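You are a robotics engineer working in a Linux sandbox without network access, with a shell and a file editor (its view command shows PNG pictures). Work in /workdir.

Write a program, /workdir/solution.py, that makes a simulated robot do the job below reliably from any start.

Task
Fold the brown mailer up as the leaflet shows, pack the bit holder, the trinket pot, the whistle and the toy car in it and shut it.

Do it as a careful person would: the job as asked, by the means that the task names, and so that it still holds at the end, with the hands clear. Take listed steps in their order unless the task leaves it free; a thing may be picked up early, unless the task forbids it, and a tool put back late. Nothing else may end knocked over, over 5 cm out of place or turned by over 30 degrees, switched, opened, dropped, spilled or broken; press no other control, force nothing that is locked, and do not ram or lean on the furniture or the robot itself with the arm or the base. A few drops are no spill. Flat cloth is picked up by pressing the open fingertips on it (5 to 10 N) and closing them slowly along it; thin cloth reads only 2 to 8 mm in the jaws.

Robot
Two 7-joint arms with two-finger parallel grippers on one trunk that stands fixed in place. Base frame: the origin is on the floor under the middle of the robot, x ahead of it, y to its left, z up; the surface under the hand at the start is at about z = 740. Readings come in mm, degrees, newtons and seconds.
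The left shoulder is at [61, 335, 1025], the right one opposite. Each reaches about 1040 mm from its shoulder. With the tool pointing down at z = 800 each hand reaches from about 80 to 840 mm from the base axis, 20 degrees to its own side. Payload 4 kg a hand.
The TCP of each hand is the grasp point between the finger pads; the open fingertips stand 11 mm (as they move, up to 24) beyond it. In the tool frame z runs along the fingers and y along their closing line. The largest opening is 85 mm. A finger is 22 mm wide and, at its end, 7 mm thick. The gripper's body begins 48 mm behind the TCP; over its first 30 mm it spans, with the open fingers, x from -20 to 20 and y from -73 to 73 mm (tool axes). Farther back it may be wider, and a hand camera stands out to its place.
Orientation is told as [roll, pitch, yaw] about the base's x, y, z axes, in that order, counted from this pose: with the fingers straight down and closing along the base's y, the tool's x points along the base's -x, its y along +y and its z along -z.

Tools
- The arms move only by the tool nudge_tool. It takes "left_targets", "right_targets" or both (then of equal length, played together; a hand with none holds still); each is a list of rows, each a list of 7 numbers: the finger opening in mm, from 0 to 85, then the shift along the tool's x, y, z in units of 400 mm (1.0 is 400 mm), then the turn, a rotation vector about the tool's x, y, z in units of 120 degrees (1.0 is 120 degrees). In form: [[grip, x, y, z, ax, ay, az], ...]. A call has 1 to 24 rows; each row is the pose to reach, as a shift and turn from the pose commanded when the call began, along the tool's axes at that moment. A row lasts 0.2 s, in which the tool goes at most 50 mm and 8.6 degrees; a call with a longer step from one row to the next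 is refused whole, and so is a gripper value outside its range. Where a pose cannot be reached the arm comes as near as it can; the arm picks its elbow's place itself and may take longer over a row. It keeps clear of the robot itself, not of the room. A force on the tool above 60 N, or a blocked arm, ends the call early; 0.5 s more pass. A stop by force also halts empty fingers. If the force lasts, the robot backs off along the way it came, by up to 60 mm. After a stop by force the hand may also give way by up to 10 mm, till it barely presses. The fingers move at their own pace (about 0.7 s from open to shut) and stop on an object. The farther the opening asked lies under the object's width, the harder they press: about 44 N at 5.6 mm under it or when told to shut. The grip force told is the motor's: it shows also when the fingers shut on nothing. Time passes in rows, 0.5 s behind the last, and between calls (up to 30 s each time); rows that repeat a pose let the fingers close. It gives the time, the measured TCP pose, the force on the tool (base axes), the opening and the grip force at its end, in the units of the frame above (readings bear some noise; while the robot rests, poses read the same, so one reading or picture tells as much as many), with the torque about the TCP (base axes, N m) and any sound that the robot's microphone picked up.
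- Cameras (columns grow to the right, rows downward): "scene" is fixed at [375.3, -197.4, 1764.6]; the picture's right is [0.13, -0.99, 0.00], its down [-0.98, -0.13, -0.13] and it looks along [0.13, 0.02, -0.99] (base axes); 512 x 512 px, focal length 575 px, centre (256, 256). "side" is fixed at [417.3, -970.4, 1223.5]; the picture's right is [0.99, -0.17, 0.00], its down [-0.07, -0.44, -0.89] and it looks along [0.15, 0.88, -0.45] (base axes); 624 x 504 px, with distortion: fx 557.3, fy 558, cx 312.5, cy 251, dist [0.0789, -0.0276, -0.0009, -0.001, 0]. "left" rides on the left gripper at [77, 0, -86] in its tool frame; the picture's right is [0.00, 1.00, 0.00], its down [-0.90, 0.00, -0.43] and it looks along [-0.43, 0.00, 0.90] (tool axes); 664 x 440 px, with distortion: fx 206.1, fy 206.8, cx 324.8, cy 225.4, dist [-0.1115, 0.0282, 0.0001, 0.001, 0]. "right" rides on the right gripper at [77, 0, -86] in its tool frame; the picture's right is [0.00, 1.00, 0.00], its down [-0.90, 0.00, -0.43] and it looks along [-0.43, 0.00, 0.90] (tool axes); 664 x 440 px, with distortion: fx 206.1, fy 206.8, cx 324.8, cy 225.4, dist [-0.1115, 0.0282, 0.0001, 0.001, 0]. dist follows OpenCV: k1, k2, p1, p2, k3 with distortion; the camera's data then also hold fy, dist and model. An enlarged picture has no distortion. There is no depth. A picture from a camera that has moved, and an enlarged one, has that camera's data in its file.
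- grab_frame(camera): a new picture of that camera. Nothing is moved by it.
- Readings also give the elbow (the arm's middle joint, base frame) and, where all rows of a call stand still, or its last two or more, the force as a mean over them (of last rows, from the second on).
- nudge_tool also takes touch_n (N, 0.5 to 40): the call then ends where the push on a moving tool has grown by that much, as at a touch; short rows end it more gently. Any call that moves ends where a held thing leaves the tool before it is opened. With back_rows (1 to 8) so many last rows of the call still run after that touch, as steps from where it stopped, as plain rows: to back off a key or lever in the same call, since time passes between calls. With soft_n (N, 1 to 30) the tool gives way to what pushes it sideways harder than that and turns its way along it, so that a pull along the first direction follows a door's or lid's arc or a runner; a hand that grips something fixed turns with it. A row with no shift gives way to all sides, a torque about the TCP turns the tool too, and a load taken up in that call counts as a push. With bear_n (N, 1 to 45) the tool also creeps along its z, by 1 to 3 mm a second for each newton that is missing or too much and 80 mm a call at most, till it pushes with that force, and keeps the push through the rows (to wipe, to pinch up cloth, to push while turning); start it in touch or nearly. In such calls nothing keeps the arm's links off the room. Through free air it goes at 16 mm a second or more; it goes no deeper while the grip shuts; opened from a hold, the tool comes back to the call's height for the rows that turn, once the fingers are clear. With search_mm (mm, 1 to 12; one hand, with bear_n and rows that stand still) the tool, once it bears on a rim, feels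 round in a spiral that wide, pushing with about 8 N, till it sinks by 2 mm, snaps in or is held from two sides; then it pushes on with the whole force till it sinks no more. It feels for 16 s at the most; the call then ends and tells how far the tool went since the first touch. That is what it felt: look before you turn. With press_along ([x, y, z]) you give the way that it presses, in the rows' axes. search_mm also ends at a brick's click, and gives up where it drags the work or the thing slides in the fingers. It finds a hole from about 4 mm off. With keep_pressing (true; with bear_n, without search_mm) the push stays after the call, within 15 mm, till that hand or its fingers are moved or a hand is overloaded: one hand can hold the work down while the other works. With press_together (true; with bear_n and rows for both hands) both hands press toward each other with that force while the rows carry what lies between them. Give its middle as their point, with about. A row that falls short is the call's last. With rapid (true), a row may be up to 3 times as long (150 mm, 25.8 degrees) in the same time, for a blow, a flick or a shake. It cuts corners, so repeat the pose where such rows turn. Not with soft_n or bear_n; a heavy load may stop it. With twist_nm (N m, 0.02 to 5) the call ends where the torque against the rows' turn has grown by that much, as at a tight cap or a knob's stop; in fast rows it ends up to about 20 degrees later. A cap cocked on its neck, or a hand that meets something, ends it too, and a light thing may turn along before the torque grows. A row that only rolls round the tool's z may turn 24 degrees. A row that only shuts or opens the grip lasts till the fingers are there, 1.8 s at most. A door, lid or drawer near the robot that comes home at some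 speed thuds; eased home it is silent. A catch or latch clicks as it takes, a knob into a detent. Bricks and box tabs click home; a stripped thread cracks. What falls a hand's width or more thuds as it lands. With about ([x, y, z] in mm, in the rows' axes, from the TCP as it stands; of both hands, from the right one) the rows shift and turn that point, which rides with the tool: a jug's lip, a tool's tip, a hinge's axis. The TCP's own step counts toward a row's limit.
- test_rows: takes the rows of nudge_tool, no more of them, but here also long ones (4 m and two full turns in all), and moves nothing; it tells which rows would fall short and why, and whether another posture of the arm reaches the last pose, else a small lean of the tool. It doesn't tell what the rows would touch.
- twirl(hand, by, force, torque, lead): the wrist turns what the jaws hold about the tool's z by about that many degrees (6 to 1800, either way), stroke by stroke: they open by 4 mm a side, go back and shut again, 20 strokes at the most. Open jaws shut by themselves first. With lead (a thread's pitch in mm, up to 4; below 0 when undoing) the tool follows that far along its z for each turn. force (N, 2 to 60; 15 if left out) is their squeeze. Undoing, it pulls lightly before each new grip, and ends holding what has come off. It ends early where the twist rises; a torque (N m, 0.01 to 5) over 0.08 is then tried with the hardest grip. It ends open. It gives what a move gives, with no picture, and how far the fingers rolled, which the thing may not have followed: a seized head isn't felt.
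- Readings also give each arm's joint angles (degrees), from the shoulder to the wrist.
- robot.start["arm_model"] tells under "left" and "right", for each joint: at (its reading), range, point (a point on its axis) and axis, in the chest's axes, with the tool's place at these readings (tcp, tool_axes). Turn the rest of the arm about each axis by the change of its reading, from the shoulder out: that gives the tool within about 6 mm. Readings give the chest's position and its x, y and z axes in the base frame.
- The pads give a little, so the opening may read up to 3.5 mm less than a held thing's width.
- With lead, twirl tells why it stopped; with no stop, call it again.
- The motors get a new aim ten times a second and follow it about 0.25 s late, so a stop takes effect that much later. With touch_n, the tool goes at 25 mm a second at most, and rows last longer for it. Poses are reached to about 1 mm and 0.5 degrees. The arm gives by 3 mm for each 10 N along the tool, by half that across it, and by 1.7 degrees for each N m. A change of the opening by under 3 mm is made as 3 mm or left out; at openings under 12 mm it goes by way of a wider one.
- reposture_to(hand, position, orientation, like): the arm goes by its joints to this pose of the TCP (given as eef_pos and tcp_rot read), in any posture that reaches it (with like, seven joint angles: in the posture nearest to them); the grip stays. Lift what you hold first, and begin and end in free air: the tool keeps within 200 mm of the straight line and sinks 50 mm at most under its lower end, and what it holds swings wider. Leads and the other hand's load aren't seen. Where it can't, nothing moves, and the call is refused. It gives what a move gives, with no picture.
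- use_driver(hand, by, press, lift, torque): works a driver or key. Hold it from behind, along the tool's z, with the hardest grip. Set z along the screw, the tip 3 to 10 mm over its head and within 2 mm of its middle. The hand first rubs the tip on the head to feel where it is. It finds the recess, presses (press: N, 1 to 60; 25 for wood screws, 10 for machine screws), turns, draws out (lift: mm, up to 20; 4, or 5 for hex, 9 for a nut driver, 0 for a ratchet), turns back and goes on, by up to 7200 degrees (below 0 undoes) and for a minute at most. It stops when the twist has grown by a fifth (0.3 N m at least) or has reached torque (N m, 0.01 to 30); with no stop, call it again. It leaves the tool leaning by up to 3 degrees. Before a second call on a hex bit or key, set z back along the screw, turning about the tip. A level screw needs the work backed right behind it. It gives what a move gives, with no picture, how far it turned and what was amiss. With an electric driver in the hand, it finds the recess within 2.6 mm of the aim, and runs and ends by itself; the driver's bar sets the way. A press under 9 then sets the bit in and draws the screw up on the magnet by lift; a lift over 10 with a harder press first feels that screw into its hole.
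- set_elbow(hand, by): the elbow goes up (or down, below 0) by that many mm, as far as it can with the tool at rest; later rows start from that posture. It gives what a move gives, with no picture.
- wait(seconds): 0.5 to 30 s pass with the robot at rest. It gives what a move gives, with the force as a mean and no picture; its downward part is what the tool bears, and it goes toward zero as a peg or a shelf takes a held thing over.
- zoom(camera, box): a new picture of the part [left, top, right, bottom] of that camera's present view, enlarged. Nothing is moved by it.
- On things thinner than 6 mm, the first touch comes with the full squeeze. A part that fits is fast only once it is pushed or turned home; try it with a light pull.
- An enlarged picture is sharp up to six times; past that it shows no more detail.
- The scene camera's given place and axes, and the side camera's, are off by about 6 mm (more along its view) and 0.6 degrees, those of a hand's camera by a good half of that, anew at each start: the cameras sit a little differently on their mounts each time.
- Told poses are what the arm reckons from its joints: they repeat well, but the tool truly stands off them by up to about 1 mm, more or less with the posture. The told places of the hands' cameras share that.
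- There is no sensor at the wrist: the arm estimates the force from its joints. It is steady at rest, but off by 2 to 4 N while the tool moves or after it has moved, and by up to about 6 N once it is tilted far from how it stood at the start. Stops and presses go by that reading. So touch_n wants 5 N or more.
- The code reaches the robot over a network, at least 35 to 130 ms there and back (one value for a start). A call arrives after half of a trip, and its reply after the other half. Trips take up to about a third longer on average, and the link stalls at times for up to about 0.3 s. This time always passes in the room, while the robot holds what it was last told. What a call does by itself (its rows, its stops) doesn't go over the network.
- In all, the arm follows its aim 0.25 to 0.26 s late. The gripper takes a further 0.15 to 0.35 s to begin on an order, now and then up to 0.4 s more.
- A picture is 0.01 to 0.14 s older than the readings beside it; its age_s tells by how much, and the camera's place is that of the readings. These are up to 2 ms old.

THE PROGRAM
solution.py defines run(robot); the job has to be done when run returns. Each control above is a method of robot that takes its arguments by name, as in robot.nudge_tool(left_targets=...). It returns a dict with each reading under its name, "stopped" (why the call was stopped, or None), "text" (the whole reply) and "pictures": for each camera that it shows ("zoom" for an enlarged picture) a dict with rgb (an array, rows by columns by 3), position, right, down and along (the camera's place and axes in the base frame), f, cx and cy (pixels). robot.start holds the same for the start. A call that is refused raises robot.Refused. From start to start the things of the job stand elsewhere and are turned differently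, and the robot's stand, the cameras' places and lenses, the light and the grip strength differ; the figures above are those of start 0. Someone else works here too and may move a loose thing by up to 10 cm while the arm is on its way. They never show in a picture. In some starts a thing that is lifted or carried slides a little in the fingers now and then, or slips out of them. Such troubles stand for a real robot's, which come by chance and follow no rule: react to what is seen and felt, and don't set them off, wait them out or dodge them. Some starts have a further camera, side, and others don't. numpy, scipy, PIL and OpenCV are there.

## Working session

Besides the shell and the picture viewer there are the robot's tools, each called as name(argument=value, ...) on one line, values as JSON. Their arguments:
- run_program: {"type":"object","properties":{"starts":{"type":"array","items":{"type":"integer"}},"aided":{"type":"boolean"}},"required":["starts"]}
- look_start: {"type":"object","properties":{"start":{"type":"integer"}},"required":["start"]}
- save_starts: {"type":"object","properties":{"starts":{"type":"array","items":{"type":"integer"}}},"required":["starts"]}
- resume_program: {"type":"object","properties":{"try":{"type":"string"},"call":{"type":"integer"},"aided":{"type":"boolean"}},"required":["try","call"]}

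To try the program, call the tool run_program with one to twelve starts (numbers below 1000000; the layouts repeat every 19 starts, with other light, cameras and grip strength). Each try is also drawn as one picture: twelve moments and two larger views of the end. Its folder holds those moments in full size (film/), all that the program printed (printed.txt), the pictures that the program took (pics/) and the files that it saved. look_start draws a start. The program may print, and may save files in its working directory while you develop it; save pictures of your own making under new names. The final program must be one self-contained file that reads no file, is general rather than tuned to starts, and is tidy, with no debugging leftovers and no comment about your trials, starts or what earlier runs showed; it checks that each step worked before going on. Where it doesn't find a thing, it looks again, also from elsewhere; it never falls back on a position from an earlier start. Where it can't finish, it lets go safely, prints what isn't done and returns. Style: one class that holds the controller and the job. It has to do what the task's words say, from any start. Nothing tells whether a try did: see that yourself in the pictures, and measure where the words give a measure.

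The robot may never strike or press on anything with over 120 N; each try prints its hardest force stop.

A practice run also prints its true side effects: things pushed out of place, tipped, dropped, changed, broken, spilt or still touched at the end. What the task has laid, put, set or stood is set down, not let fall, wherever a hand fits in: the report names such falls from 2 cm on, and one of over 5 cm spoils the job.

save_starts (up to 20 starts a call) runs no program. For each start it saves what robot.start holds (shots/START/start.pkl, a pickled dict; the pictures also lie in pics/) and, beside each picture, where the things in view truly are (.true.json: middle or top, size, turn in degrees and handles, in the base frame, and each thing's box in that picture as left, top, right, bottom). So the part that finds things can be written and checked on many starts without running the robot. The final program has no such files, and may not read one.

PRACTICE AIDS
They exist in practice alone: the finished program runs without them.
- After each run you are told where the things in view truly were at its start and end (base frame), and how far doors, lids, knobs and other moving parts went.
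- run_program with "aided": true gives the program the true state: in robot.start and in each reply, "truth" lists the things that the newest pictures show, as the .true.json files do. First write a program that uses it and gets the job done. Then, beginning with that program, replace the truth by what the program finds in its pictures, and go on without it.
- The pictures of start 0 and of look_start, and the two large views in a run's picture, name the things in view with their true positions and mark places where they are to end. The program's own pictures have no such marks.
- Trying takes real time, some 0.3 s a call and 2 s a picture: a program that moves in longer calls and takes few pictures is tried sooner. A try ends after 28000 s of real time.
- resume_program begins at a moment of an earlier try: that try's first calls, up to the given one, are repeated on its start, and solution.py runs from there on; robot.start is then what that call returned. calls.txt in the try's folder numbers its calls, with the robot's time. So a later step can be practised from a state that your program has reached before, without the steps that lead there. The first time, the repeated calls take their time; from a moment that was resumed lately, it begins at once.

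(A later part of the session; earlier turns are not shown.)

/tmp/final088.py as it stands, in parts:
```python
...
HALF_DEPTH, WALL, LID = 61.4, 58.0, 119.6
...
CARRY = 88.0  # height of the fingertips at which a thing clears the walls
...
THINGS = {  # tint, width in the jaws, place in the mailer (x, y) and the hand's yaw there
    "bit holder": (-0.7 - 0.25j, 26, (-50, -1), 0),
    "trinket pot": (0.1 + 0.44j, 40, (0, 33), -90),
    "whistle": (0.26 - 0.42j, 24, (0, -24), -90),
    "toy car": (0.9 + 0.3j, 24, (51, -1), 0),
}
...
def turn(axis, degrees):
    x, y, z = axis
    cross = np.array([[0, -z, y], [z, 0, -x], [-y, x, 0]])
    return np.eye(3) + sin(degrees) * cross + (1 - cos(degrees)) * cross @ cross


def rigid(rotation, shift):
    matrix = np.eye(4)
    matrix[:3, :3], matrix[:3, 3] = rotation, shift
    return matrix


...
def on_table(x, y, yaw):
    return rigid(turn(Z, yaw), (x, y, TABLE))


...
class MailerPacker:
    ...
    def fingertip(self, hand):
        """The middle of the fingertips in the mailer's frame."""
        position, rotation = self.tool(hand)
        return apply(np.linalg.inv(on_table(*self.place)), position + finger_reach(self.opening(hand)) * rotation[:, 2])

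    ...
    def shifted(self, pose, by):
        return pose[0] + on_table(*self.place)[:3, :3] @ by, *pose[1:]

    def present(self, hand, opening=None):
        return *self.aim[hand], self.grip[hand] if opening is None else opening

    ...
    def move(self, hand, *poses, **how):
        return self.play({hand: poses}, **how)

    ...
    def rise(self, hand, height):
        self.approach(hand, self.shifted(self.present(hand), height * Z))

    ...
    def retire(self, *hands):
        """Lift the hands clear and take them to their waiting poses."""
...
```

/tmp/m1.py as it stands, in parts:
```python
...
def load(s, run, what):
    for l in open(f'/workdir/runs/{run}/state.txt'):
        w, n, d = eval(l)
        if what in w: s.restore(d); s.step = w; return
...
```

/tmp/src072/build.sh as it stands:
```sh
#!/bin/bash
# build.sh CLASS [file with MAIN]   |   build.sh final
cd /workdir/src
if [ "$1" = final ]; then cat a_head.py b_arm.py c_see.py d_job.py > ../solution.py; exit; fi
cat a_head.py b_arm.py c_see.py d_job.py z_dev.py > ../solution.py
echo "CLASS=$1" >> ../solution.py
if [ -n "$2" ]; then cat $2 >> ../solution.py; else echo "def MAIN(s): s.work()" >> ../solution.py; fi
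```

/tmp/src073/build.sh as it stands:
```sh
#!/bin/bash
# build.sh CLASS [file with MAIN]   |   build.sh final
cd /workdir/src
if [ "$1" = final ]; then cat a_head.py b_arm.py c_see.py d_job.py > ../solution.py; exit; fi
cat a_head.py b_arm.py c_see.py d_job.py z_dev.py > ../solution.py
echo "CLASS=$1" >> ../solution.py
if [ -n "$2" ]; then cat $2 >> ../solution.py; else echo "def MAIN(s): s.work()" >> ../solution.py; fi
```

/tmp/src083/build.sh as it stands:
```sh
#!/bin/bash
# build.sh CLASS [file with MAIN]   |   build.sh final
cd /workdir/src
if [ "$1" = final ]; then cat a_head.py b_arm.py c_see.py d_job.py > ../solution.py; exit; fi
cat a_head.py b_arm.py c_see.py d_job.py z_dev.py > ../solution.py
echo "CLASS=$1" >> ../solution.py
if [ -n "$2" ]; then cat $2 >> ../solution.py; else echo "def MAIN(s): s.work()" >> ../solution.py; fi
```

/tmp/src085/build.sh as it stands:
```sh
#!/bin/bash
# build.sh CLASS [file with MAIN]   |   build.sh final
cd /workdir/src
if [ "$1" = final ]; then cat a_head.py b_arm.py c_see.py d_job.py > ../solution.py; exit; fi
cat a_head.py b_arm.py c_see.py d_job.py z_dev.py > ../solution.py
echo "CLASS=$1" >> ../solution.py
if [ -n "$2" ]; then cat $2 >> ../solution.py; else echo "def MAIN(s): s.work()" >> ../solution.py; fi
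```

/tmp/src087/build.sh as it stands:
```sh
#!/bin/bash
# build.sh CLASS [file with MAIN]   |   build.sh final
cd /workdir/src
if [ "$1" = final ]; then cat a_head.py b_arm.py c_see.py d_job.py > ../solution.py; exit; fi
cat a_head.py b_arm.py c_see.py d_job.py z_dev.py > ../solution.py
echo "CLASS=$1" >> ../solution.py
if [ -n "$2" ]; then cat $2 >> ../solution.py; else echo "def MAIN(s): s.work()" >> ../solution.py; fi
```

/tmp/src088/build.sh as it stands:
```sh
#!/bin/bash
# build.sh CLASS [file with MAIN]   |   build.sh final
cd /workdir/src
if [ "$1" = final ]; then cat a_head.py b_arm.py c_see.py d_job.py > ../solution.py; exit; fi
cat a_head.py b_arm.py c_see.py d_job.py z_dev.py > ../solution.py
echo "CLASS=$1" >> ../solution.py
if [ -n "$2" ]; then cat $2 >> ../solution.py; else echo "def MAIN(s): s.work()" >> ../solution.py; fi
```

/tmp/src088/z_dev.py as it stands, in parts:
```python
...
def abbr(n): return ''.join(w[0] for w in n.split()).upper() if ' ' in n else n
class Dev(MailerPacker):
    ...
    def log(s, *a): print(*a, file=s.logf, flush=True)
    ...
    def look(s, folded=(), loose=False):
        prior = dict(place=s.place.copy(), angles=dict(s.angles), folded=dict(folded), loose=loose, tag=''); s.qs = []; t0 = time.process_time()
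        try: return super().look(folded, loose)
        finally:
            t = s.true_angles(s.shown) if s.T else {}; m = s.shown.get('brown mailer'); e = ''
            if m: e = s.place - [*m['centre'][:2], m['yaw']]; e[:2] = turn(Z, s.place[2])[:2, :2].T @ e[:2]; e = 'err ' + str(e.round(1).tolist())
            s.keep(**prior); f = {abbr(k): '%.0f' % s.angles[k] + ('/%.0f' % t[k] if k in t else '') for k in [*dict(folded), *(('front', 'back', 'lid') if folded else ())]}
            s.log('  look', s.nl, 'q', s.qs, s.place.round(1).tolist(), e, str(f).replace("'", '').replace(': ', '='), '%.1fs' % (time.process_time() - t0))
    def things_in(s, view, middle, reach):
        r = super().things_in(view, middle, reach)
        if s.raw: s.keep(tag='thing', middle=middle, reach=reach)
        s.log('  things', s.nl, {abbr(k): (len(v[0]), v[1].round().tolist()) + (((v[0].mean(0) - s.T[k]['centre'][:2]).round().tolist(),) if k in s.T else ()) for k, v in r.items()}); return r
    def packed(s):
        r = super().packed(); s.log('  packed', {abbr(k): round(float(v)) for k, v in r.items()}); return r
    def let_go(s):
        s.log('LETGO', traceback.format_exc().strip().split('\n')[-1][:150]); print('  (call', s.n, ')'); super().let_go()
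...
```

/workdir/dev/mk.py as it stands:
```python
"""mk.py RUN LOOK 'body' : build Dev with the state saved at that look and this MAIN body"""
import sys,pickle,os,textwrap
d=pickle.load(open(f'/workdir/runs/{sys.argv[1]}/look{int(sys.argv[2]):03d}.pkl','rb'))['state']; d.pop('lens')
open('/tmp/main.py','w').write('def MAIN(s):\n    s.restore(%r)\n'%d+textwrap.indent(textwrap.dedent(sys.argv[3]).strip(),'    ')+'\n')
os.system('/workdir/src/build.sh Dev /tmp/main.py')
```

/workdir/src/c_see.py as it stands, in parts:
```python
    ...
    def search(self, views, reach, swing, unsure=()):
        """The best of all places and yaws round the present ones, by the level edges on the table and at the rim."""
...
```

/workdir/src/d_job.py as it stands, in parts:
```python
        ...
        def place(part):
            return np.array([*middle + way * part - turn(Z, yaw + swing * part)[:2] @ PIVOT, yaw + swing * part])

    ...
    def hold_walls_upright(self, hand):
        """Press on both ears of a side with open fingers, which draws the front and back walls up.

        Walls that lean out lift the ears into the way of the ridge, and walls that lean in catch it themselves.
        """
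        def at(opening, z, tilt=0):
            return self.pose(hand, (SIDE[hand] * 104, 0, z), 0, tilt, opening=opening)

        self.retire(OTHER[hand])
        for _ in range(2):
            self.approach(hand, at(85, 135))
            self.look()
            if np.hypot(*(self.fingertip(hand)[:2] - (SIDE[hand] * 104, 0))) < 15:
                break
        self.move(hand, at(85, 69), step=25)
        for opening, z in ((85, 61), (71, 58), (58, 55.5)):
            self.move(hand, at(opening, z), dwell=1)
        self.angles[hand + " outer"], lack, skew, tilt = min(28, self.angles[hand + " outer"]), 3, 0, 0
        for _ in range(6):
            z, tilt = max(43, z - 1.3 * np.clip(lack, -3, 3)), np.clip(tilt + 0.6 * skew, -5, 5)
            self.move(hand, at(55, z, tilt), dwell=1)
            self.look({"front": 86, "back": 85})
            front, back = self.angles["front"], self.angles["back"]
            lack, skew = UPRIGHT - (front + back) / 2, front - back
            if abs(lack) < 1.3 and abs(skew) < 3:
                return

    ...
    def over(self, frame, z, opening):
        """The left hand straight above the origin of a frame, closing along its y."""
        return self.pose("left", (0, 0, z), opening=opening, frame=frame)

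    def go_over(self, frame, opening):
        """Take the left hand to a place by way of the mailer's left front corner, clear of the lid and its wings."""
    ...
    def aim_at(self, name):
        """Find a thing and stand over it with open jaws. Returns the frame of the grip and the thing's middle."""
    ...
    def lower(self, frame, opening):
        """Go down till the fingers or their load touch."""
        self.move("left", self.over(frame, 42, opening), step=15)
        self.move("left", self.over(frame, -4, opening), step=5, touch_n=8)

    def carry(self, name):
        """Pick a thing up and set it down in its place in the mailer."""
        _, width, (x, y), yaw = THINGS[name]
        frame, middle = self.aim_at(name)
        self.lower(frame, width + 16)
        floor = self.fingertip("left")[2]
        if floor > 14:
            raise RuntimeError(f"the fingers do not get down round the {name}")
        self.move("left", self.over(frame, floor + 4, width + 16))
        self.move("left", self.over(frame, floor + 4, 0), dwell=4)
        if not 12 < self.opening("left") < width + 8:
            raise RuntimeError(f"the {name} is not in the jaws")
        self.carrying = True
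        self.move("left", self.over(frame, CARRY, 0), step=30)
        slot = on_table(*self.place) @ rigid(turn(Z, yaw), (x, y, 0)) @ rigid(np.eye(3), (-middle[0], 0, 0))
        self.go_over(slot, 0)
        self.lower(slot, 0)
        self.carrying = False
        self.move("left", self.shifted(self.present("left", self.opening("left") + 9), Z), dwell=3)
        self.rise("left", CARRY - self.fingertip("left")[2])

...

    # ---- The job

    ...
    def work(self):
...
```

```bash
cd /workdir; python - <<'E'
import glob,re
for f in sorted(glob.glob('runs/08[3-79]*/log.txt')+glob.glob('runs/090*/log.txt')):
    L=[l for l in open(f) if l.startswith('[')]
    out=[]
    for i,l in enumerate(L):
        m=re.search(r' lower L\(([-\d.]+),([-\d.]+),([-\d.]+)\|.*?\|(\d+)\)',l)
        if m and 'stopped' in l and float(m[1])<-100:
            w=re.search(r'\|(\d+)\)',L[i+2]) if 'carry' in L[i+2] else None
            out.append(f"{float(m[3]):.0f}/{w[1] if w else '-'}")
    if out: print(f[5:-8],*out)
E
python - <<'E'
import json,glob
f=sorted(glob.glob('/workdir/shots/*/pics/*scene.true.json'))[0]
d=json.load(open(f)); d=d.get('things',d) if isinstance(d,dict) else d
for t in d:
    if 'mailer' not in t['name']: print(t['name'],t.get('size'),t.get('centre'))
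E
```

```text
083_start58 4/26 4/46 4/24 6/23
083_start60 4/26 4/46 4/24 4/23
083_start61 4/26 4/46 4/24 6/29
083_start62 4/26 4/46 4/24 5/0 4/23
083_start66 4/26 4/46 4/0 6/24 6/23
083_start67 5/26 4/46 4/24 6/23
083_start69 4/26 4/46 4/0 4/24 6/23
085_start106 4/26 4/46 4/24 6/23
085_start109 4/26 3/46 4/24 4/29
085_start64 4/26 4/46 4/24 5/23
085_start91 4/26 4/46 4/24 6/23
085_start92 4/26 22/- 21/- 22/- 22/- 4/23 4/46 4/24
085_start94 4/26 4/46 4/24 4/23
085_start95 4/26 4/46 4/24 4/23
085_start97 4/26 4/46 4/24 4/23
086_start58 4/26 4/46 4/24 6/23
087_start103 4/26 4/46 4/24 6/23
087_start120 4/26 4/46 4/24 6/23
087_start124 4/26 4/46 4/24 4/23
087_start127 4/26 4/46 4/24 4/29
087_start131 4/26 4/46 4/24 5/23
087_start62 4/26 4/46 4/24 6/23
087_start94 4/26 4/46 4/24 6/23
087_start97 4/26 4/46 4/24 6/23
089_start94 4/26 4/46 15/- 4/24 0/18 4/29 0/18 0/18
090_start94 4/26 4/46 12/0 4/24 6/23 12/23
bit holder [56.0, 26.0, 18.0] [431.0, 65.0, 753.0]
trinket pot [46.0, 40.0, 18.0] [530.0, 50.0, 753.0]
whistle [53.0, 24.0, 17.0] [479.0, 87.0, 752.0]
toy car [60.0, 29.0, 20.0] [590.0, 75.0, 754.0]
order tray [150.0, 240.0, 12.0] [505.0, 70.0, 746.0]
```

```bash
cd /workdir; cp /tmp/src088/d_job.py src/d_job.py; python - <<'E'
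def sub(path, pairs):
    s = open(path).read()
    for a, b in pairs:
        assert s.count(a) == 1, a
        s = s.replace(a, b)
    open(path, 'w').write(s)
s = open('src/d_job.py').read()
a = s.index('    def carry(self, name):'); b = s.index('    # ---- The job')
s = s[:a] + '''    def grip_round(self, name, frame):
        """Go down round a thing and shut the jaws on it; if a finger stood on the tray's rim, do it again narrower."""
        width = THINGS[name][1]
        opening = width + 16
        for _ in range(2):
            self.lower(frame, opening)
            floor = self.fingertip("left")[2]
            if floor > 14:
                raise RuntimeError(f"the fingers do not get down round the {name}")
            self.move("left", self.over(frame, floor + 4, opening))
            self.move("left", self.over(frame, floor + 4, 0), dwell=4)
            if not 12 < self.opening("left") < width + 8:
                raise RuntimeError(f"the {name} is not in the jaws")
            if floor < 9 or opening < width + 16:
                return
            opening = self.opening("left") + 7
            self.move("left", self.present("left", opening), dwell=3)

    def carry(self, name):
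        """Pick a thing up and set it down in its place in the mailer."""
        _, _, (x, y), yaw = THINGS[name]
        frame, middle = self.aim_at(name)
        self.grip_round(name, frame)
        self.carrying = True
        self.move("left", self.over(frame, CARRY, 0), step=30)
        slot = on_table(*self.place) @ rigid(turn(Z, yaw), (x, y, 0)) @ rigid(np.eye(3), (-middle[0], 0, 0))
        self.go_over(slot, 0)
        self.lower(slot, 0)
        self.carrying = False
        self.move("left", self.shifted(self.present("left", self.opening("left") + 9), Z), dwell=3)
        self.rise("left", CARRY - self.fingertip("left")[2])

    def packed(self):
        """Look into the mailer and name the things that lie in it."""
        self.retire("left", "right")
        sights = [sight for view in self.look() for sight in self.things_in(view, self.place[:2], 120).items()]
        axes = on_table(*self.place)[:2, :2]
        return {name for name, (points, _) in sights
                if np.all(abs((points.mean(axis=0) - self.place[:2]) @ axes) < (88, HALF_DEPTH))}

    def pack(self, _):
        """Pack whatever is not seen in the mailer; a thing that is missed or slips is looked for anew."""
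        packed = self.packed()
        for name in THINGS:
            for _ in range(2):
                if name in packed:
                    break
                try:
                    self.carry(name)
                except (RuntimeError, self.robot.Refused) as trouble:
                    print("A move was cut short:", trouble)
                    self.let_go()
                packed = self.packed()
        return packed == set(THINGS)

''' + s[b:]
open('src/d_job.py','w').write(s)
sub('src/d_job.py', [('''        for _ in range(2):
            self.lower(frame, opening)
''','''        for last in (False, True):
            self.lower(frame, opening)
'''),('if floor < 9 or opening < width + 16:','if floor < 9 or last:')])
sub('src/z_dev.py', [("s.log('  packed', {abbr(k): round(float(v)) for k, v in r.items()})","s.log('  packed', sorted(r))")])
E
awk 'length>120{print FILENAME": "FNR": "length}' src/[a-d]_*.py
python dev/mk.py 087_start94 57 "$(sed 's/PLAN/{"bit holder": [(-235,-10)], "trinket pot": [(-100,-10)], "whistle": [(-10,-20)], "toy car": [(-245,-20)]}/' dev/drop.txt)"
```

```text
(no output)
```

resume_program(try="087_start94", call=401, aided=true)

```text
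start 94: the program ran to its end; ended at 1032 s after 261 calls; force stops 0; side effects: order whistle was dropped, not set down; whistle was let fall 8 cm into its place; picture: runs/091_start94/film.png
truly, at the start (base frame, mm): brown mailer middle [466.0, -143.0, 741.0], turned -84.0 degrees; bit holder middle [477.0, 171.0, 753.0], turned -88.0 degrees; brown mailer inside top [470.0, -143.0, 743.0], turned -84.0 degrees; trinket pot middle [576.0, 155.0, 753.0], turned -81.0 degrees; whistle middle [526.0, 192.0, 752.0], turned -96.0 degrees; toy car middle [636.0, 179.0, 754.0], turned -85.0 degrees; order tray middle [551.0, 175.0, 746.0], turned -91.0 degrees; brown mailer front wall middle [376.0, -153.0, 741.0], turned to 0.0 degrees (shut 90.0, open 0.0); brown mailer left outer wall middle [452.0, -17.0, 741.0], turned to 0.0 degrees (shut 90.0, open 0.0); brown mailer back wall middle [556.0, -134.0, 741.0], turned to -0.0 degrees (shut 90.0, open 0.0); brown mailer left front ear middle [364.0, -32.0, 741.0], turned to -0.0 degrees (shut 90.0, open 0.0); brown mailer left wall top middle [448.0, 15.0, 741.0], turned to 0.0 degrees (shut 90.0, open 0.0); brown mailer left back ear middle [541.0, -12.0, 741.0], turned to 0.0 degrees (shut 90.0, open 0.0); brown mailer left inner wall middle [445.0, 47.0, 741.0], turned to 0.0 degrees (shut 90.0, open 0.0); brown mailer right outer wall middle [479.0, -270.0, 741.0], turned to 0.0 degrees (shut 90.0, open 0.0); brown mailer right front ear middle [390.0, -275.0, 741.0], turned to -0.0 degrees (shut 90.0, open 0.0)
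truly, at the end (base frame, mm): brown mailer middle [516.0, -123.0, 741.0], turned -93.0 degrees; bit holder middle [512.0, -118.0, 762.0], turned -93.0 degrees; brown mailer inside top [520.0, -124.0, 743.0], turned -93.0 degrees; trinket pot middle [550.0, -126.0, 752.0], turned 148.0 degrees; whistle middle [482.0, -62.0, 750.0], turned -66.0 degrees; toy car middle [513.0, -174.0, 753.0], turned -93.0 degrees; brown mailer left wall top middle [521.0, -28.0, 800.0], turned to 83.4 degrees (shut 90.0, open 0.0); brown mailer right wall top middle [511.0, -218.0, 800.0], turned to 83.1 degrees (shut 90.0, open 0.0); brown mailer left outer wall middle [521.0, -25.0, 771.0], turned to 89.6 degrees (shut 90.0, open 0.0); brown mailer right outer wall middle [511.0, -222.0, 771.0], turned to 89.6 degrees (shut 90.0, open 0.0); brown mailer left lid wing middle [521.0, -37.0, 776.0], turned to 91.0 degrees (shut 90.0, open 0.0); brown mailer right front ear middle [477.0, -217.0, 770.0], turned to 89.5 degrees (shut 90.0, open 0.0); brown mailer left inner wall middle [521.0, -32.0, 772.0], turned to 95.8 degrees (shut 90.0, open 0.0); brown mailer right lid wing middle [512.0, -210.0, 776.0], turned to 90.2 degrees (shut 90.0, open 0.0); brown mailer right inner wall middle [512.0, -215.0, 772.0], turned to 96.1 degrees (shut 90.0, open 0.0); brown mailer right back ear middle [545.0, -220.0, 769.0], turned to 89.6 degrees (shut 90.0, open 0.0)
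truly, parts that move: brown mailer front wall turns from 90 (shut) to 0 (open) degrees: 0 at the start, 0 to 89.5 on the way, 89.2 at the end; brown mailer left outer wall turns from 90 (shut) to 0 (open) degrees: 0 at the start, 0 to 90.4 on the way, 89.6 at the end; brown mailer back wall turns from 90 (shut) to 0 (open) degrees: -0 at the start, -0 to 91.2 on the way, 91.1 at the end; brown mailer left front ear turns from 90 (shut) to 0 (open) degrees: -0 at the start, -0 to 90 on the way, 89.5 at the end; brown mailer left wall top turns from 90 (shut) to 0 (open) degrees: 0 at the start, 0 to 83.4 on the way, 83.4 at the end; brown mailer left back ear turns from 90 (shut) to 0 (open) degrees: 0 at the start, 0 to 90 on the way, 89.6 at the end; brown mailer left inner wall turns from 90 (shut) to 0 (open) degrees: 0 at the start, 0 to 95.9 on the way, 95.8 at the end; brown mailer right outer wall turns from 90 (shut) to 0 (open) degrees: 0 at the start, 0 to 89.6 on the way, 89.6 at the end
A move was cut short: test drop of bit holder
  (call 15 )
A move was cut short: the fingers do not get down round the bit holder
  (call 28 )
A move was cut short: test drop of trinket pot
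  (call 46 )
A move was cut short: the fingers do not get down round the whistle
  (call 76 )
A move was cut short: the fingers do not get down round the whistle
  (call 90 )
A move was cut short: test drop of toy car
  (call 108 )
A move was cut short: the fingers do not get down round the toy car
  (call 119 )
FAILED packing the four things calls 0 124
A move was cut short: the fingers do not get down round the bit holder
  (call 133 )
A move was cut short: the fingers do not get down round the bit holder
  (call 147 )
A move was cut short: the fingers do not get down round the whistle
  (call 159 )
A move was cut short: the fingers do not get down round the whistle
  (call 171 )
FAILED packing the four things calls 124 195
A move was cut short: stopped in row 10 (left hand): the held thing left the tool; the commanded pose is now the measured one
  (call 208 )
A move was cut short: test drop of whistle
  (call 227 )
The mailer is folded, packed and shut.
elbow 20 at 96 calls 259
```

```bash
cd /workdir; cp /tmp/final088.py solution.py; for r in 091_start94 085_start92; do echo $r; sed 's/ #.*//' runs/$r/log.txt | grep -B5 'LETGO.*do not get down' | grep -E 'things|lower.*stopped|LETGO' | sed 's/stopped in row.*//; s/LETGO RuntimeError: the fingers do not get down round//' | cut -c1-210 | grep -v '^--' | head -24; done; sed -n 1,25p dev/looks.py
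```

```text
091_start94
  things 7 {'BH': (1142, [549.0, 178.0], [0.0, 2.0]), 'TP': (1539, [582.0, 152.0], [1.0, 0.0]), 'whistle': (740, [520.0, 195.0], [0.0, -5.0]), 'TC': (1390, [636.0, 180.0], [-1.0, -1.0])}
[28] 729 lower L(-303.4,17.0,21.9|-0,-0,4|42)  
 the bit holder
  things 16 {'BH': (1332, [550.0, 174.0], [2.0, -1.0]), 'whistle': (731, [521.0, 194.0], [1.0, -6.0]), 'TC': (964, [635.0, 172.0], [-2.0, -9.0])}
[76] 798 lower L(-317.2,-8.9,29.8|1,1,1|40)  
 the whistle
  things 20 {'BH': (1329, [550.0, 174.0], [2.0, -0.0]), 'whistle': (742, [521.0, 195.0], [1.0, -6.0]), 'TC': (996, [635.0, 172.0], [-2.0, -8.0])}
[90] 813 lower L(-317.6,-10.3,30.1|1,1,-0|40)  
 the whistle
  things 26 {'BH': (899, [551.0, 170.0], [-0.0, -7.0]), 'TC': (1237, [514.0, 154.0], [-1.0, -1.0])}
[119] 850 lower L(-277.3,-16.9,29.9|1,0,2|40)  
 the toy car
  things 30 {'BH': (1149, [552.0, 177.0], [1.0, 2.0]), 'whistle': (546, [523.0, 213.0], [-4.0, -10.0]), 'TC': (1274, [514.0, 155.0], [-0.0, -1.0])}
[133] 863 lower L(-302.9,20.3,14.7|1,0,2|42)  
 the bit holder
  things 34 {'BH': (1137, [551.0, 177.0], [1.0, 2.0]), 'whistle': (587, [523.0, 212.0], [-3.0, -10.0]), 'TC': (1262, [512.0, 151.0], [0.0, -0.0])}
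[147] 878 lower L(-301.8,20.6,14.1|-0,1,2|42)  
 the bit holder
  things 37 {'BH': (1357, [553.0, 175.0], [2.0, -1.0]), 'whistle': (695, [524.0, 212.0], [1.0, -5.0]), 'TC': (1267, [511.0, 149.0], [-1.0, 0.0])}
[159] 891 lower L(-333.8,-9.4,30.1|2,-0,1|40)  
 the whistle
  things 40 {'BH': (1286, [554.0, 174.0], [2.0, -1.0]), 'whistle': (693, [524.0, 211.0], [0.0, -6.0]), 'TC': (1244, [511.0, 149.0], [-1.0, -0.0])}
[171] 905 lower L(-335.2,-9.4,29.8|-0,1,0|40)  
 the whistle
085_start92
  things 64 {'TP': (1592, [577.0, 144.0], [-2.0, -1.0]), 'whistle': (289, [532.0, 161.0], [4.0, -19.0]), 'TC': (1247, [637.0, 170.0], [-2.0, -2.0])}
[418] 681 lower L(-257.3,43.3,21.6|-2,-2,1|56)  
 the trinket pot
  things 67 {'TP': (1601, [551.0, 135.0], [-0.0, 1.0]), 'whistle': (609, [527.0, 168.0], [-0.0, -10.0]), 'TC': (660, [639.0, 155.0], [-0.0, -15.0])}
[430] 694 lower L(-247.2,17.3,20.8|-2,-3,1|56)  
 the trinket pot
  things 70 {'TP': (1528, [551.0, 135.0], [0.0, 1.0]), 'whistle': (720, [527.0, 168.0], [1.0, -4.0]), 'TC': (1406, [637.0, 173.0], [-2.0, -0.0])}
[442] 706 lower L(-278.4,-8.0,22.2|-1,-1,1|40)  
 the whistle
  things 73 {'TP': (1537, [551.0, 136.0], [-0.0, 1.0]), 'whistle': (721, [527.0, 168.0], [1.0, -4.0]), 'TC': (1396, [637.0, 173.0], [-2.0, -0.0])}
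[454] 718 lower L(-277.5,-8.5,21.9|-1,-1,2|40)  
 the whistle
import sys,glob,pickle,numpy as np,cv2
def load(run,n):
    d=pickle.load(open(sorted(glob.glob(f'/workdir/runs/{run}*'))[-1]+f'/look{n:03d}.pkl','rb'))
    for v in d['views']: v['rgb']=cv2.imdecode(v['rgb'],1)[...,::-1].copy()
    return d
def mont(ims,nc,sz,path='/workdir/pics/m.png'):
    ims=[cv2.resize(i,None,fx=sz/max(i.shape[:2]),fy=sz/max(i.shape[:2]),interpolation=cv2.INTER_AREA if sz<max(i.shape[:2]) else cv2.INTER_CUBIC) for i in ims]
    h=max(i.shape[0] for i in ims); W=np.zeros((h*((len(ims)+nc-1)//nc),sz*nc,3),'u1')
    for k,i in enumerate(ims): W[k//nc*h:k//nc*h+i.shape[0],k%nc*sz:k%nc*sz+i.shape[1]]=i
    cv2.imwrite(path,W[...,::-1])
if __name__=='__main__':
    if len(sys.argv)==2:
        for f in sorted(glob.glob(sorted(glob.glob(f'/workdir/runs/{sys.argv[1]}*'))[-1]+'/look*.pkl')):
            d=pickle.load(open(f,'rb')); print(f[-7:-4],d['step'][:22],d.get('tag',''),'F' if d.get('folded') else '',end=' | ')
    else:
        ims=[]
        for a in sys.argv[4:]:
            n,_,k=a.partition(':'); d=load(sys.argv[1],int(n))
            for i,v in enumerate(d['views']):
                if k and str(i) not in k: continue
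                im=v['rgb'].copy(); cv2.putText(im,f'{n}:{i}',(5,25),0,0.9,(255,255,0),2); ims.append(im)
        mont(ims,int(sys.argv[2]),int(sys.argv[3]))
```

```bash
cd /workdir; python dev/looks.py 085_start92 3 440 63 64 66 67 70 73; cp pics/m.png pics/m2.png; sed 's/ #.*//' runs/085_start92/log.txt | awk '/^\[41[0-9]\]/{p=1} /^\[419\]/{p=0} p' | cut -c1-200
```

```text
[412] 674 aim_at L(-345.9,9.2,150.4|-1,-1,-0|56) 
  things 63 {'TP': (1568, [579.0, 144.0], [-0.0, -1.0]), 'whistle': (660, [527.0, 168.0], [1.0, -6.0]), 'TC': (1259, [637.0, 172.0], [-2.0, -0.0])}
[414] 676 go_over L(-273.6,25.9,88.2|-1,-1,0|56) 
  things 64 {'TP': (1592, [577.0, 144.0], [-2.0, -1.0]), 'whistle': (289, [532.0, 161.0], [4.0, -19.0]), 'TC': (1247, [637.0, 170.0], [-2.0, -2.0])}
[416] 677 aim_at L(-257.7,41.8,87.2|-1,-1,1|56) 
[417] 679 lower L(-257.7,42.3,42.5|-0,-2,0|56) 
[418] 681 lower L(-257.3,43.3,21.6|-2,-2,1|56)  stopped in row 7 (left hand): the force on the tool changed by as much as was asked; the commanded pose now lies on the row's line, as far a
LETGO RuntimeError: the fingers do not get down round the trinket pot
```

View /workdir/pics/m2.png

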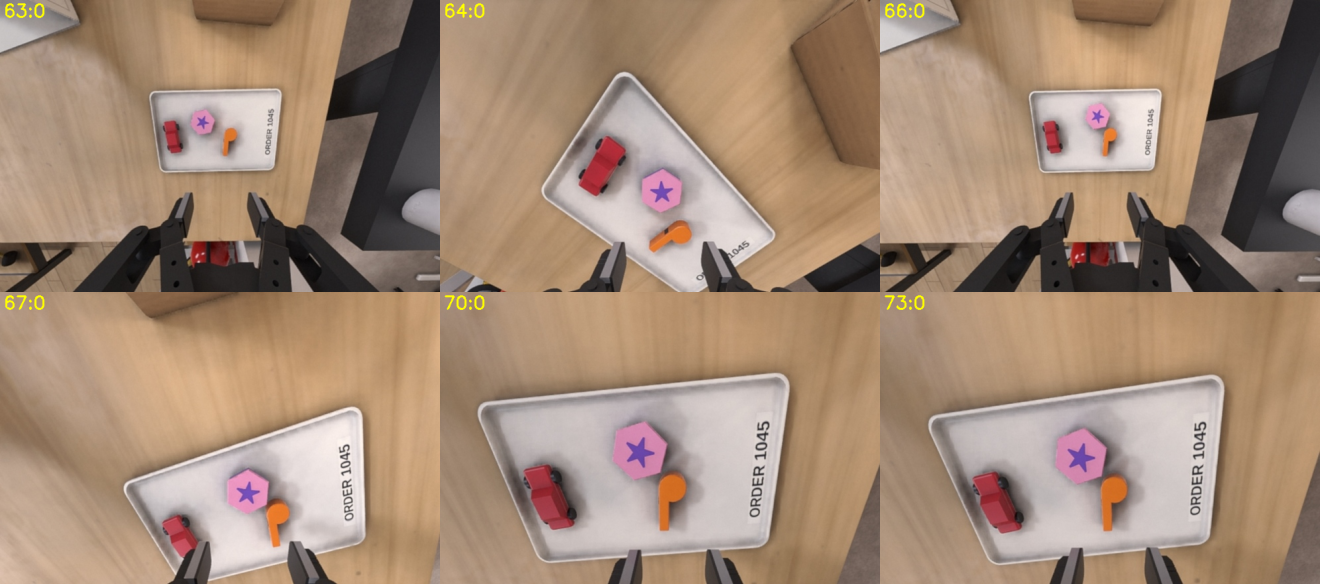

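```bash
cd /workdir; python - <<'E'
s=open('src/d_job.py').read()
a='''            if floor > 14:
                raise RuntimeError(f"the fingers do not get down round the {name}")
'''
b='''            if floor > 14:  # a finger stands on something: spreading the jaws draws that aside
                self.move("left", *[self.over(frame, floor - 2, opening + more) for more in range(0, 29, 4)], dwell=2)
                raise RuntimeError(f"the fingers do not get down round the {name}")
'''
assert s.count(a)==1; open('src/d_job.py','w').write(s.replace(a,b))
E
cat > dev/pair.txt <<'E'
s.carry('trinket pot'); s.retire('left'); s.carry('whistle'); s.retire('left')
fc, _ = s.aim_at('toy car'); s.rise('left', 60)
fb, _ = s.aim_at('bit holder'); s.grip_round('bit holder', fb); s.move('left', s.over(fb, 60, 0))
sign = np.sign((s.tray.mean(0) - fc[:2, 3]) @ fc[:2, 1])
f = fc @ rigid(np.eye(3), (0, 37 * sign, 0)); s.move('left', s.over(f, 60, 0)); s.lower(f, 0)
s.move('left', s.present('left', s.opening('left') + 5), dwell=3); s.rise('left', 100)
s.skip = 'packing'; s.stop = 'shutting'; s.work()
E
python dev/mk.py 087_start94 57 "$(cat dev/pair.txt)"
```

```text
(no output)
```

resume_program(try="087_start94", call=401, aided=true)

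```text
start 94: the program ran to its end; ended at 868 s after 119 calls; force stops 0; side effects: none; picture: runs/092_start94/film.png
truly, at the start (base frame, mm): brown mailer middle [466.0, -143.0, 741.0], turned -84.0 degrees; bit holder middle [477.0, 171.0, 753.0], turned -88.0 degrees; brown mailer inside top [470.0, -143.0, 743.0], turned -84.0 degrees; trinket pot middle [576.0, 155.0, 753.0], turned -81.0 degrees; whistle middle [526.0, 192.0, 752.0], turned -96.0 degrees; toy car middle [636.0, 179.0, 754.0], turned -85.0 degrees; order tray middle [551.0, 175.0, 746.0], turned -91.0 degrees; brown mailer front wall middle [376.0, -153.0, 741.0], turned to 0.0 degrees (shut 90.0, open 0.0); brown mailer left outer wall middle [452.0, -17.0, 741.0], turned to 0.0 degrees (shut 90.0, open 0.0); brown mailer back wall middle [556.0, -134.0, 741.0], turned to -0.0 degrees (shut 90.0, open 0.0); brown mailer left front ear middle [364.0, -32.0, 741.0], turned to -0.0 degrees (shut 90.0, open 0.0); brown mailer left wall top middle [448.0, 15.0, 741.0], turned to 0.0 degrees (shut 90.0, open 0.0); brown mailer left back ear middle [541.0, -12.0, 741.0], turned to 0.0 degrees (shut 90.0, open 0.0); brown mailer left inner wall middle [445.0, 47.0, 741.0], turned to 0.0 degrees (shut 90.0, open 0.0); brown mailer right outer wall middle [479.0, -270.0, 741.0], turned to 0.0 degrees (shut 90.0, open 0.0); brown mailer right front ear middle [390.0, -275.0, 741.0], turned to -0.0 degrees (shut 90.0, open 0.0)
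truly, at the end (base frame, mm): brown mailer middle [516.0, -123.0, 741.0], turned -93.0 degrees; bit holder middle [517.0, -75.0, 752.0], turned -93.0 degrees; brown mailer inside top [520.0, -123.0, 743.0], turned -93.0 degrees; trinket pot middle [547.0, -124.0, 752.0], turned 146.0 degrees; whistle middle [489.0, -122.0, 751.0], turned -180.0 degrees; toy car middle [513.0, -173.0, 753.0], turned -93.0 degrees; brown mailer left lid wing middle [596.0, -41.0, 863.0], turned to 91.0 degrees (shut 90.0, open 0.0); brown mailer right lid wing middle [587.0, -214.0, 863.0], turned to 90.2 degrees (shut 90.0, open 0.0); brown mailer left wall top middle [521.0, -28.0, 800.0], turned to 83.4 degrees (shut 90.0, open 0.0); brown mailer right wall top middle [511.0, -218.0, 800.0], turned to 83.1 degrees (shut 90.0, open 0.0); brown mailer left outer wall middle [521.0, -25.0, 771.0], turned to 89.6 degrees (shut 90.0, open 0.0); brown mailer right outer wall middle [511.0, -222.0, 771.0], turned to 89.6 degrees (shut 90.0, open 0.0); brown mailer left inner wall middle [521.0, -32.0, 772.0], turned to 95.9 degrees (shut 90.0, open 0.0); brown mailer left front ear middle [487.0, -26.0, 769.0], turned to 89.5 degrees (shut 90.0, open 0.0); brown mailer right front ear middle [477.0, -216.0, 769.0], turned to 89.5 degrees (shut 90.0, open 0.0); brown mailer right inner wall middle [511.0, -214.0, 772.0], turned to 96.1 degrees (shut 90.0, open 0.0)
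truly, parts that move: brown mailer front wall turns from 90 (shut) to 0 (open) degrees: 0 at the start, 0 to 89.5 on the way, 89.5 at the end; brown mailer left outer wall turns from 90 (shut) to 0 (open) degrees: 0 at the start, 0 to 89.6 on the way, 89.6 at the end; brown mailer back wall turns from 90 (shut) to 0 (open) degrees: -0 at the start, -0 to 89.9 on the way, 89.9 at the end; brown mailer left front ear turns from 90 (shut) to 0 (open) degrees: -0 at the start, -0 to 89.5 on the way, 89.5 at the end; brown mailer left wall top turns from 90 (shut) to 0 (open) degrees: 0 at the start, 0 to 83.4 on the way, 83.4 at the end; brown mailer left back ear turns from 90 (shut) to 0 (open) degrees: 0 at the start, 0 to 89.5 on the way, 89.5 at the end; brown mailer left inner wall turns from 90 (shut) to 0 (open) degrees: 0 at the start, 0 to 95.9 on the way, 95.9 at the end; brown mailer right outer wall turns from 90 (shut) to 0 (open) degrees: 0 at the start, 0 to 89.6 on the way, 89.6 at the end
A move was cut short: the fingers do not get down round the bit holder
  (call 69 )
elbow 5 at 94 calls 117
```

```bash
cd /workdir; src/build.sh final; sed 's/ #.*//' runs/092_start94/log.txt | awk '/^\[6[3-9]\]/{p=1} /^\[8[7-9]\]/{p=0} p' | grep -v 'things .*{}' | sed 's/stopped in row.*asked.*/TOUCH/' | cut -c1-170; python -c "
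import importlib.util as u
s=u.spec_from_file_location('s','solution.py'); m=u.module_from_spec(s); s.loader.exec_module(m); print('ok')"; awk 'length>120' solution.py; rm -rf /tmp/src093; cp -r src /tmp/src093; cp solution.py /tmp/final093.py
```

```text
[64] 790 go_over L(-325.9,64.1,87.6|0,0,-0|42) 
  things 12 {'BH': (1508, [600.0, 174.0], [0.0, 0.0]), 'TC': (1239, [639.0, 179.0], [0.0, -1.0])}
[66] 792 aim_at L(-303.1,67.4,87.8|1,0,-0|42) 
[67] 794 lower L(-300.1,67.7,42.3|0,0,-0|42) 
[68] 796 lower L(-300.3,69.4,18.1|1,1,-0|42)  TOUCH
[69] 799 grip_round L(-301.6,66.7,18.3|0,-1,5|70) 
LETGO RuntimeError: the fingers do not get down round the bit holder
[70] 801 let_go L(-303.0,67.4,85.8|0,1,-1|70) 
[71] 802 retire L(-302.7,67.3,145.0|-0,-0,-1|70) 
[72] 803 retire L(-200.2,-14.8,165.0|0,-0,-2|0) 
  look 13 q [0.62] [516.0, -123.9, -93.1] err [0.9, 0.1, -0.1] {} 0.8s
  things 13 {'TP': (1809, [546.0, -125.0], [-1.0, -1.0]), 'whistle': (1295, [483.0, -125.0], [-3.0, -3.0])}
  things 13 {'TP': (1778, [546.0, -124.0], [-1.0, -0.0]), 'whistle': (1239, [481.0, -126.0], [-3.0, -5.0])}
  packed ['trinket pot', 'whistle']
[75] 807 aim_at L(-370.0,15.3,150.9|-0,1,-0|42) 
  things 14 {'BH': (1508, [600.0, 173.0], [-0.0, -1.0]), 'TC': (1351, [650.0, 182.0], [-0.0, -1.0])}
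[77] 808 go_over L(-324.1,63.0,86.9|-0,-0,-1|42) 
  things 15 {'BH': (1487, [600.0, 174.0], [0.0, -0.0]), 'TC': (1314, [650.0, 182.0], [0.0, -2.0])}
[79] 809 aim_at L(-301.1,68.4,88.4|-1,-0,-0|42) 
[80] 812 lower L(-303.1,67.9,43.3|-0,1,-0|42) 
[81] 814 lower L(-302.9,68.0,4.3|-0,-0,1|42)  TOUCH
[82] 816 grip_round L(-302.4,67.4,6.7|0,0,-1|42) 
[83] 818 grip_round L(-302.5,67.4,7.9|1,-0,-2|26) 
[84] 819 carry L(-302.4,67.0,87.4|0,0,-1|26) 
[85] 822 go_over L(-51.0,-1.5,86.2|1,-0,-0|26) 
[86] 823 lower L(-49.9,-1.2,42.2|1,0,1|26) 
ok
```

run_program(starts=[19002,19005,19006,19008,380010,380013,380017,380018,855000,855001,855009,855011])

```text
start 19002: the program ran to its end; ended at 893 s after 539 calls; force stops 0; side effects: none; picture: runs/093_start19002/film.png
truly, at the start (base frame, mm): brown mailer middle [446.0, -197.0, 741.0], turned -78.0 degrees; bit holder middle [435.0, 137.0, 753.0], turned -90.0 degrees; brown mailer inside top [450.0, -196.0, 743.0], turned -78.0 degrees; trinket pot middle [533.0, 116.0, 753.0], turned -83.0 degrees; whistle middle [485.0, 155.0, 752.0], turned -98.0 degrees; toy car middle [595.0, 138.0, 754.0], turned -87.0 degrees; order tray middle [510.0, 137.0, 746.0], turned -93.0 degrees; brown mailer right outer wall middle [473.0, -321.0, 741.0], turned to 0.0 degrees (shut 90.0, open 0.0); brown mailer back wall middle [535.0, -178.0, 741.0], turned to -0.0 degrees (shut 90.0, open 0.0); brown mailer right back ear middle [559.0, -298.0, 741.0], turned to 0.0 degrees (shut 90.0, open 0.0); brown mailer right wall top middle [480.0, -353.0, 741.0], turned to 0.0 degrees (shut 90.0, open 0.0); brown mailer front wall middle [358.0, -216.0, 741.0], turned to 0.0 degrees (shut 90.0, open 0.0); brown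 mailer right front ear middle [385.0, -335.0, 741.0], turned to -0.0 degrees (shut 90.0, open 0.0); brown mailer right inner wall middle [487.0, -384.0, 741.0], turned to 0.0 degrees (shut 90.0, open 0.0); brown mailer lid middle [622.0, -159.0, 741.0], turned to -0.0 degrees (shut 90.0, open 0.0); brown mailer right lid wing middle [646.0, -265.0, 741.0], turned to 0.0 degrees (shut 90.0, open 0.0)
truly, at the end (base frame, mm): brown mailer middle [513.0, -113.0, 741.0], turned -92.0 degrees; bit holder middle [514.0, -64.0, 752.0], turned -92.0 degrees; brown mailer inside top [517.0, -113.0, 743.0], turned -92.0 degrees; trinket pot middle [545.0, -113.0, 752.0], turned 147.0 degrees; whistle middle [489.0, -110.0, 751.0], turned -172.0 degrees; toy car middle [512.0, -164.0, 753.0], turned -93.0 degrees; brown mailer right wall top middle [510.0, -208.0, 800.0], turned to 83.2 degrees (shut 90.0, open 0.0); brown mailer left wall top middle [517.0, -18.0, 800.0], turned to 82.8 degrees (shut 90.0, open 0.0); order tray middle [510.0, 137.0, 746.0], turned -93.0 degrees; brown mailer right outer wall middle [510.0, -212.0, 771.0], turned to 89.6 degrees (shut 90.0, open 0.0); brown mailer left outer wall middle [517.0, -15.0, 771.0], turned to 89.6 degrees (shut 90.0, open 0.0); brown mailer right lid wing middle [510.0, -200.0, 776.0], turned to 90.5 degrees (shut 90.0, open 0.0); brown mailer right inner wall middle [510.0, -204.0, 772.0], turned to 96.1 degrees (shut 90.0, open 0.0); brown mailer right front ear middle [475.0, -207.0, 770.0], turned to 89.5 degrees (shut 90.0, open 0.0); brown mailer left lid wing middle [516.0, -26.0, 776.0], turned to 89.3 degrees (shut 90.0, open 0.0); brown mailer left inner wall middle [516.0, -22.0, 772.0], turned to 96.4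 degrees (shut 90.0, open 0.0)
truly, parts that move: brown mailer right outer wall turns from 90 (shut) to 0 (open) degrees: 0 at the start, 0 to 96.2 on the way, 89.6 at the end; brown mailer back wall turns from 90 (shut) to 0 (open) degrees: -0 at the start, -0 to 140.7 on the way, 91.1 at the end; brown mailer right back ear turns from 90 (shut) to 0 (open) degrees: 0 at the start, -12.5 to 130.6 on the way, 89.5 at the end; brown mailer right wall top turns from 90 (shut) to 0 (open) degrees: 0 at the start, -0.1 to 98 on the way, 83.2 at the end; brown mailer front wall turns from 90 (shut) to 0 (open) degrees: 0 at the start, 0 to 132.9 on the way, 89.2 at the end; brown mailer right front ear turns from 90 (shut) to 0 (open) degrees: -0 at the start, -0 to 130 on the way, 89.5 at the end; brown mailer right inner wall turns from 90 (shut) to 0 (open) degrees: 0 at the start, 0 to 102.1 on the way, 96.1 at the end; brown mailer lid turns from 90 (shut) to 0 (open) degrees: -0 at the start, -68.2 to 91.1 on the way, 91.1 at the end
The mailer is folded, packed and shut.

start 19005: the program ran to its end; ended at 936 s after 578 calls; force stops 0; side effects: none; picture: runs/093_start19005/film.png
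truly, at the start (base frame, mm): brown mailer middle [327.0, -187.0, 741.0], turned -96.0 degrees; bit holder middle [382.0, 170.0, 753.0], turned -86.0 degrees; brown mailer inside top [331.0, -187.0, 743.0], turned -96.0 degrees; trinket pot middle [481.0, 157.0, 753.0], turned -79.0 degrees; whistle middle [430.0, 193.0, 752.0], turned -94.0 degrees; toy car middle [541.0, 184.0, 754.0], turned -83.0 degrees; order tray middle [456.0, 177.0, 746.0], turned -89.0 degrees; brown mailer back wall middle [417.0, -195.0, 741.0], turned to -0.0 degrees (shut 90.0, open 0.0); brown mailer left back ear middle [428.0, -74.0, 741.0], turned to 0.0 degrees (shut 90.0, open 0.0); brown mailer lid middle [506.0, -204.0, 741.0], turned to -0.0 degrees (shut 90.0, open 0.0); brown mailer left lid wing middle [518.0, -96.0, 741.0], turned to 0.0 degrees (shut 90.0, open 0.0); brown mailer left outer wall middle [340.0, -60.0, 741.0], turned to 0.0 degrees (shut 90.0, open 0.0); brown mailer left wall top middle [343.0, -27.0, 741.0], turned to 0.0 degrees (shut 90.0, open 0.0); brown mailer tuck flap middle [590.0, -213.0, 741.0], turned to -0.0 degrees (shut 90.0, open 0.0); brown mailer left inner wall middle [346.0, 4.0, 741.0], turned to 0.0 degrees (shut 90.0, open 0.0); brown mailer right back ear middle [404.0, -317.0, 741.0], turned to 0.0 degrees (shut 90.0, open 0.0)
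truly, at the end (base frame, mm): brown mailer middle [398.0, -118.0, 741.0], turned -122.0 degrees; bit holder middle [429.0, -66.0, 752.0], turned -122.0 degrees; brown mailer inside top [401.0, -120.0, 743.0], turned -122.0 degrees; trinket pot middle [427.0, -137.0, 752.0], turned 117.0 degrees; whistle middle [380.0, -104.0, 751.0], turned 154.0 degrees; toy car middle [371.0, -163.0, 753.0], turned -122.0 degrees; brown mailer right wall top middle [348.0, -199.0, 800.0], turned to 84.0 degrees (shut 90.0, open 0.0); brown mailer left wall top middle [448.0, -37.0, 800.0], turned to 83.3 degrees (shut 90.0, open 0.0); brown mailer right lid wing middle [348.0, -190.0, 790.0], turned to 88.6 degrees (shut 90.0, open 0.0); brown mailer left lid wing middle [441.0, -42.0, 790.0], turned to 89.0 degrees (shut 90.0, open 0.0); brown mailer right outer wall middle [346.0, -202.0, 771.0], turned to 89.6 degrees (shut 90.0, open 0.0); brown mailer left outer wall middle [450.0, -34.0, 771.0], turned to 89.6 degrees (shut 90.0, open 0.0); brown mailer left front ear middle [419.0, -19.0, 769.0], turned to 89.5 degrees (shut 90.0, open 0.0); brown mailer right front ear middle [318.0, -180.0, 769.0], turned to 89.5 degrees (shut 90.0, open 0.0); brown mailer right inner wall middle [350.0, -195.0, 772.0], turned to 95.2 degrees (shut 90.0, open 0.0); brown mailer left inner wall middle [446.0, -40.0, 772.0], turned to 96.0 degrees (shut 90.0, open 0.0)
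truly, parts that move: brown mailer back wall turns from 90 (shut) to 0 (open) degrees: -0 at the start, -0 to 141 on the way, 91.2 at the end; brown mailer left back ear turns from 90 (shut) to 0 (open) degrees: 0 at the start, -13 to 128.4 on the way, 89.6 at the end; brown mailer lid turns from 90 (shut) to 0 (open) degrees: -0 at the start, -68.6 to 78.7 on the way, 78.4 at the end; brown mailer left lid wing turns from 90 (shut) to 0 (open) degrees: 0 at the start, -0.3 to 154.8 on the way, 89 at the end; brown mailer left outer wall turns from 90 (shut) to 0 (open) degrees: 0 at the start, 0 to 98.7 on the way, 89.6 at the end; brown mailer left wall top turns from 90 (shut) to 0 (open) degrees: 0 at the start, -0.1 to 98.5 on the way, 83.3 at the end; brown mailer tuck flap turns from 90 (shut) to 0 (open) degrees: -0 at the start, -0 to 111.7 on the way, 98.9 at the end; brown mailer left inner wall turns from 90 (shut) to 0 (open) degrees: 0 at the start, 0 to 110 on the way, 96 at the end
Not done: shutting the lid

start 19006: the program ran to its end; ended at 841 s after 508 calls; force stops 0; side effects: none; picture: runs/093_start19006/film.png
truly, at the start (base frame, mm): brown mailer middle [388.0, -100.0, 741.0], turned -89.0 degrees; bit holder middle [373.0, 219.0, 753.0], turned -91.0 degrees; brown mailer inside top [392.0, -100.0, 743.0], turned -89.0 degrees; trinket pot middle [471.0, 197.0, 753.0], turned -84.0 degrees; whistle middle [423.0, 237.0, 752.0], turned -99.0 degrees; toy car middle [532.0, 217.0, 754.0], turned -88.0 degrees; brown mailer lid middle [567.0, -98.0, 741.0], turned to -0.0 degrees (shut 90.0, open 0.0); brown mailer back wall middle [478.0, -99.0, 741.0], turned to -0.0 degrees (shut 90.0, open 0.0);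 brown mailer right lid wing middle [570.0, -206.0, 741.0], turned to 0.0 degrees (shut 90.0, open 0.0); brown mailer left lid wing middle [567.0, 11.0, 741.0], turned to 0.0 degrees (shut 90.0, open 0.0); brown mailer tuck flap middle [652.0, -96.0, 741.0], turned to -0.0 degrees (shut 90.0, open 0.0); brown mailer right back ear middle [479.0, -221.0, 741.0], turned to 0.0 degrees (shut 90.0, open 0.0); brown mailer left back ear middle [475.0, 23.0, 741.0], turned to 0.0 degrees (shut 90.0, open 0.0); brown mailer right outer wall middle [389.0, -228.0, 741.0], turned to 0.0 degrees (shut 90.0, open 0.0); brown mailer left outer wall middle [386.0, 27.0, 741.0], turned to 0.0 degrees (shut 90.0, open 0.0); brown mailer right wall top middle [390.0, -260.0, 741.0], turned to 0.0 degrees (shut 90.0, open 0.0)
truly, at the end (base frame, mm): brown mailer middle [502.0, -83.0, 741.0], turned -91.0 degrees; bit holder middle [502.0, -36.0, 752.0], turned -91.0 degrees; brown mailer inside top [506.0, -83.0, 743.0], turned -91.0 degrees; trinket pot middle [533.0, -86.0, 752.0], turned 149.0 degrees; whistle middle [475.0, -77.0, 751.0], turned -160.0 degrees; toy car middle [500.0, -133.0, 753.0], turned -93.0 degrees; brown mailer left wall top middle [505.0, 12.0, 800.0], turned to 83.1 degrees (shut 90.0, open 0.0); brown mailer right wall top middle [500.0, -178.0, 800.0], turned to 83.5 degrees (shut 90.0, open 0.0); brown mailer left outer wall middle [505.0, 16.0, 771.0], turned to 89.6 degrees (shut 90.0, open 0.0); brown mailer right outer wall middle [500.0, -181.0, 771.0], turned to 89.6 degrees (shut 90.0, open 0.0); brown mailer left lid wing middle [504.0, 4.0, 776.0], turned to 89.6 degrees (shut 90.0, open 0.0); brown mailer left inner wall middle [505.0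, 8.0, 772.0], turned to 96.1 degrees (shut 90.0, open 0.0); brown mailer left front ear middle [470.0, 13.0, 770.0], turned to 89.5 degrees (shut 90.0, open 0.0); brown mailer right lid wing middle [500.0, -170.0, 776.0], turned to 89.7 degrees (shut 90.0, open 0.0); brown mailer right front ear middle [466.0, -177.0, 770.0], turned to 89.5 degrees (shut 90.0, open 0.0); brown mailer right inner wall middle [500.0, -174.0, 772.0], turned to 95.8 degrees (shut 90.0, open 0.0)
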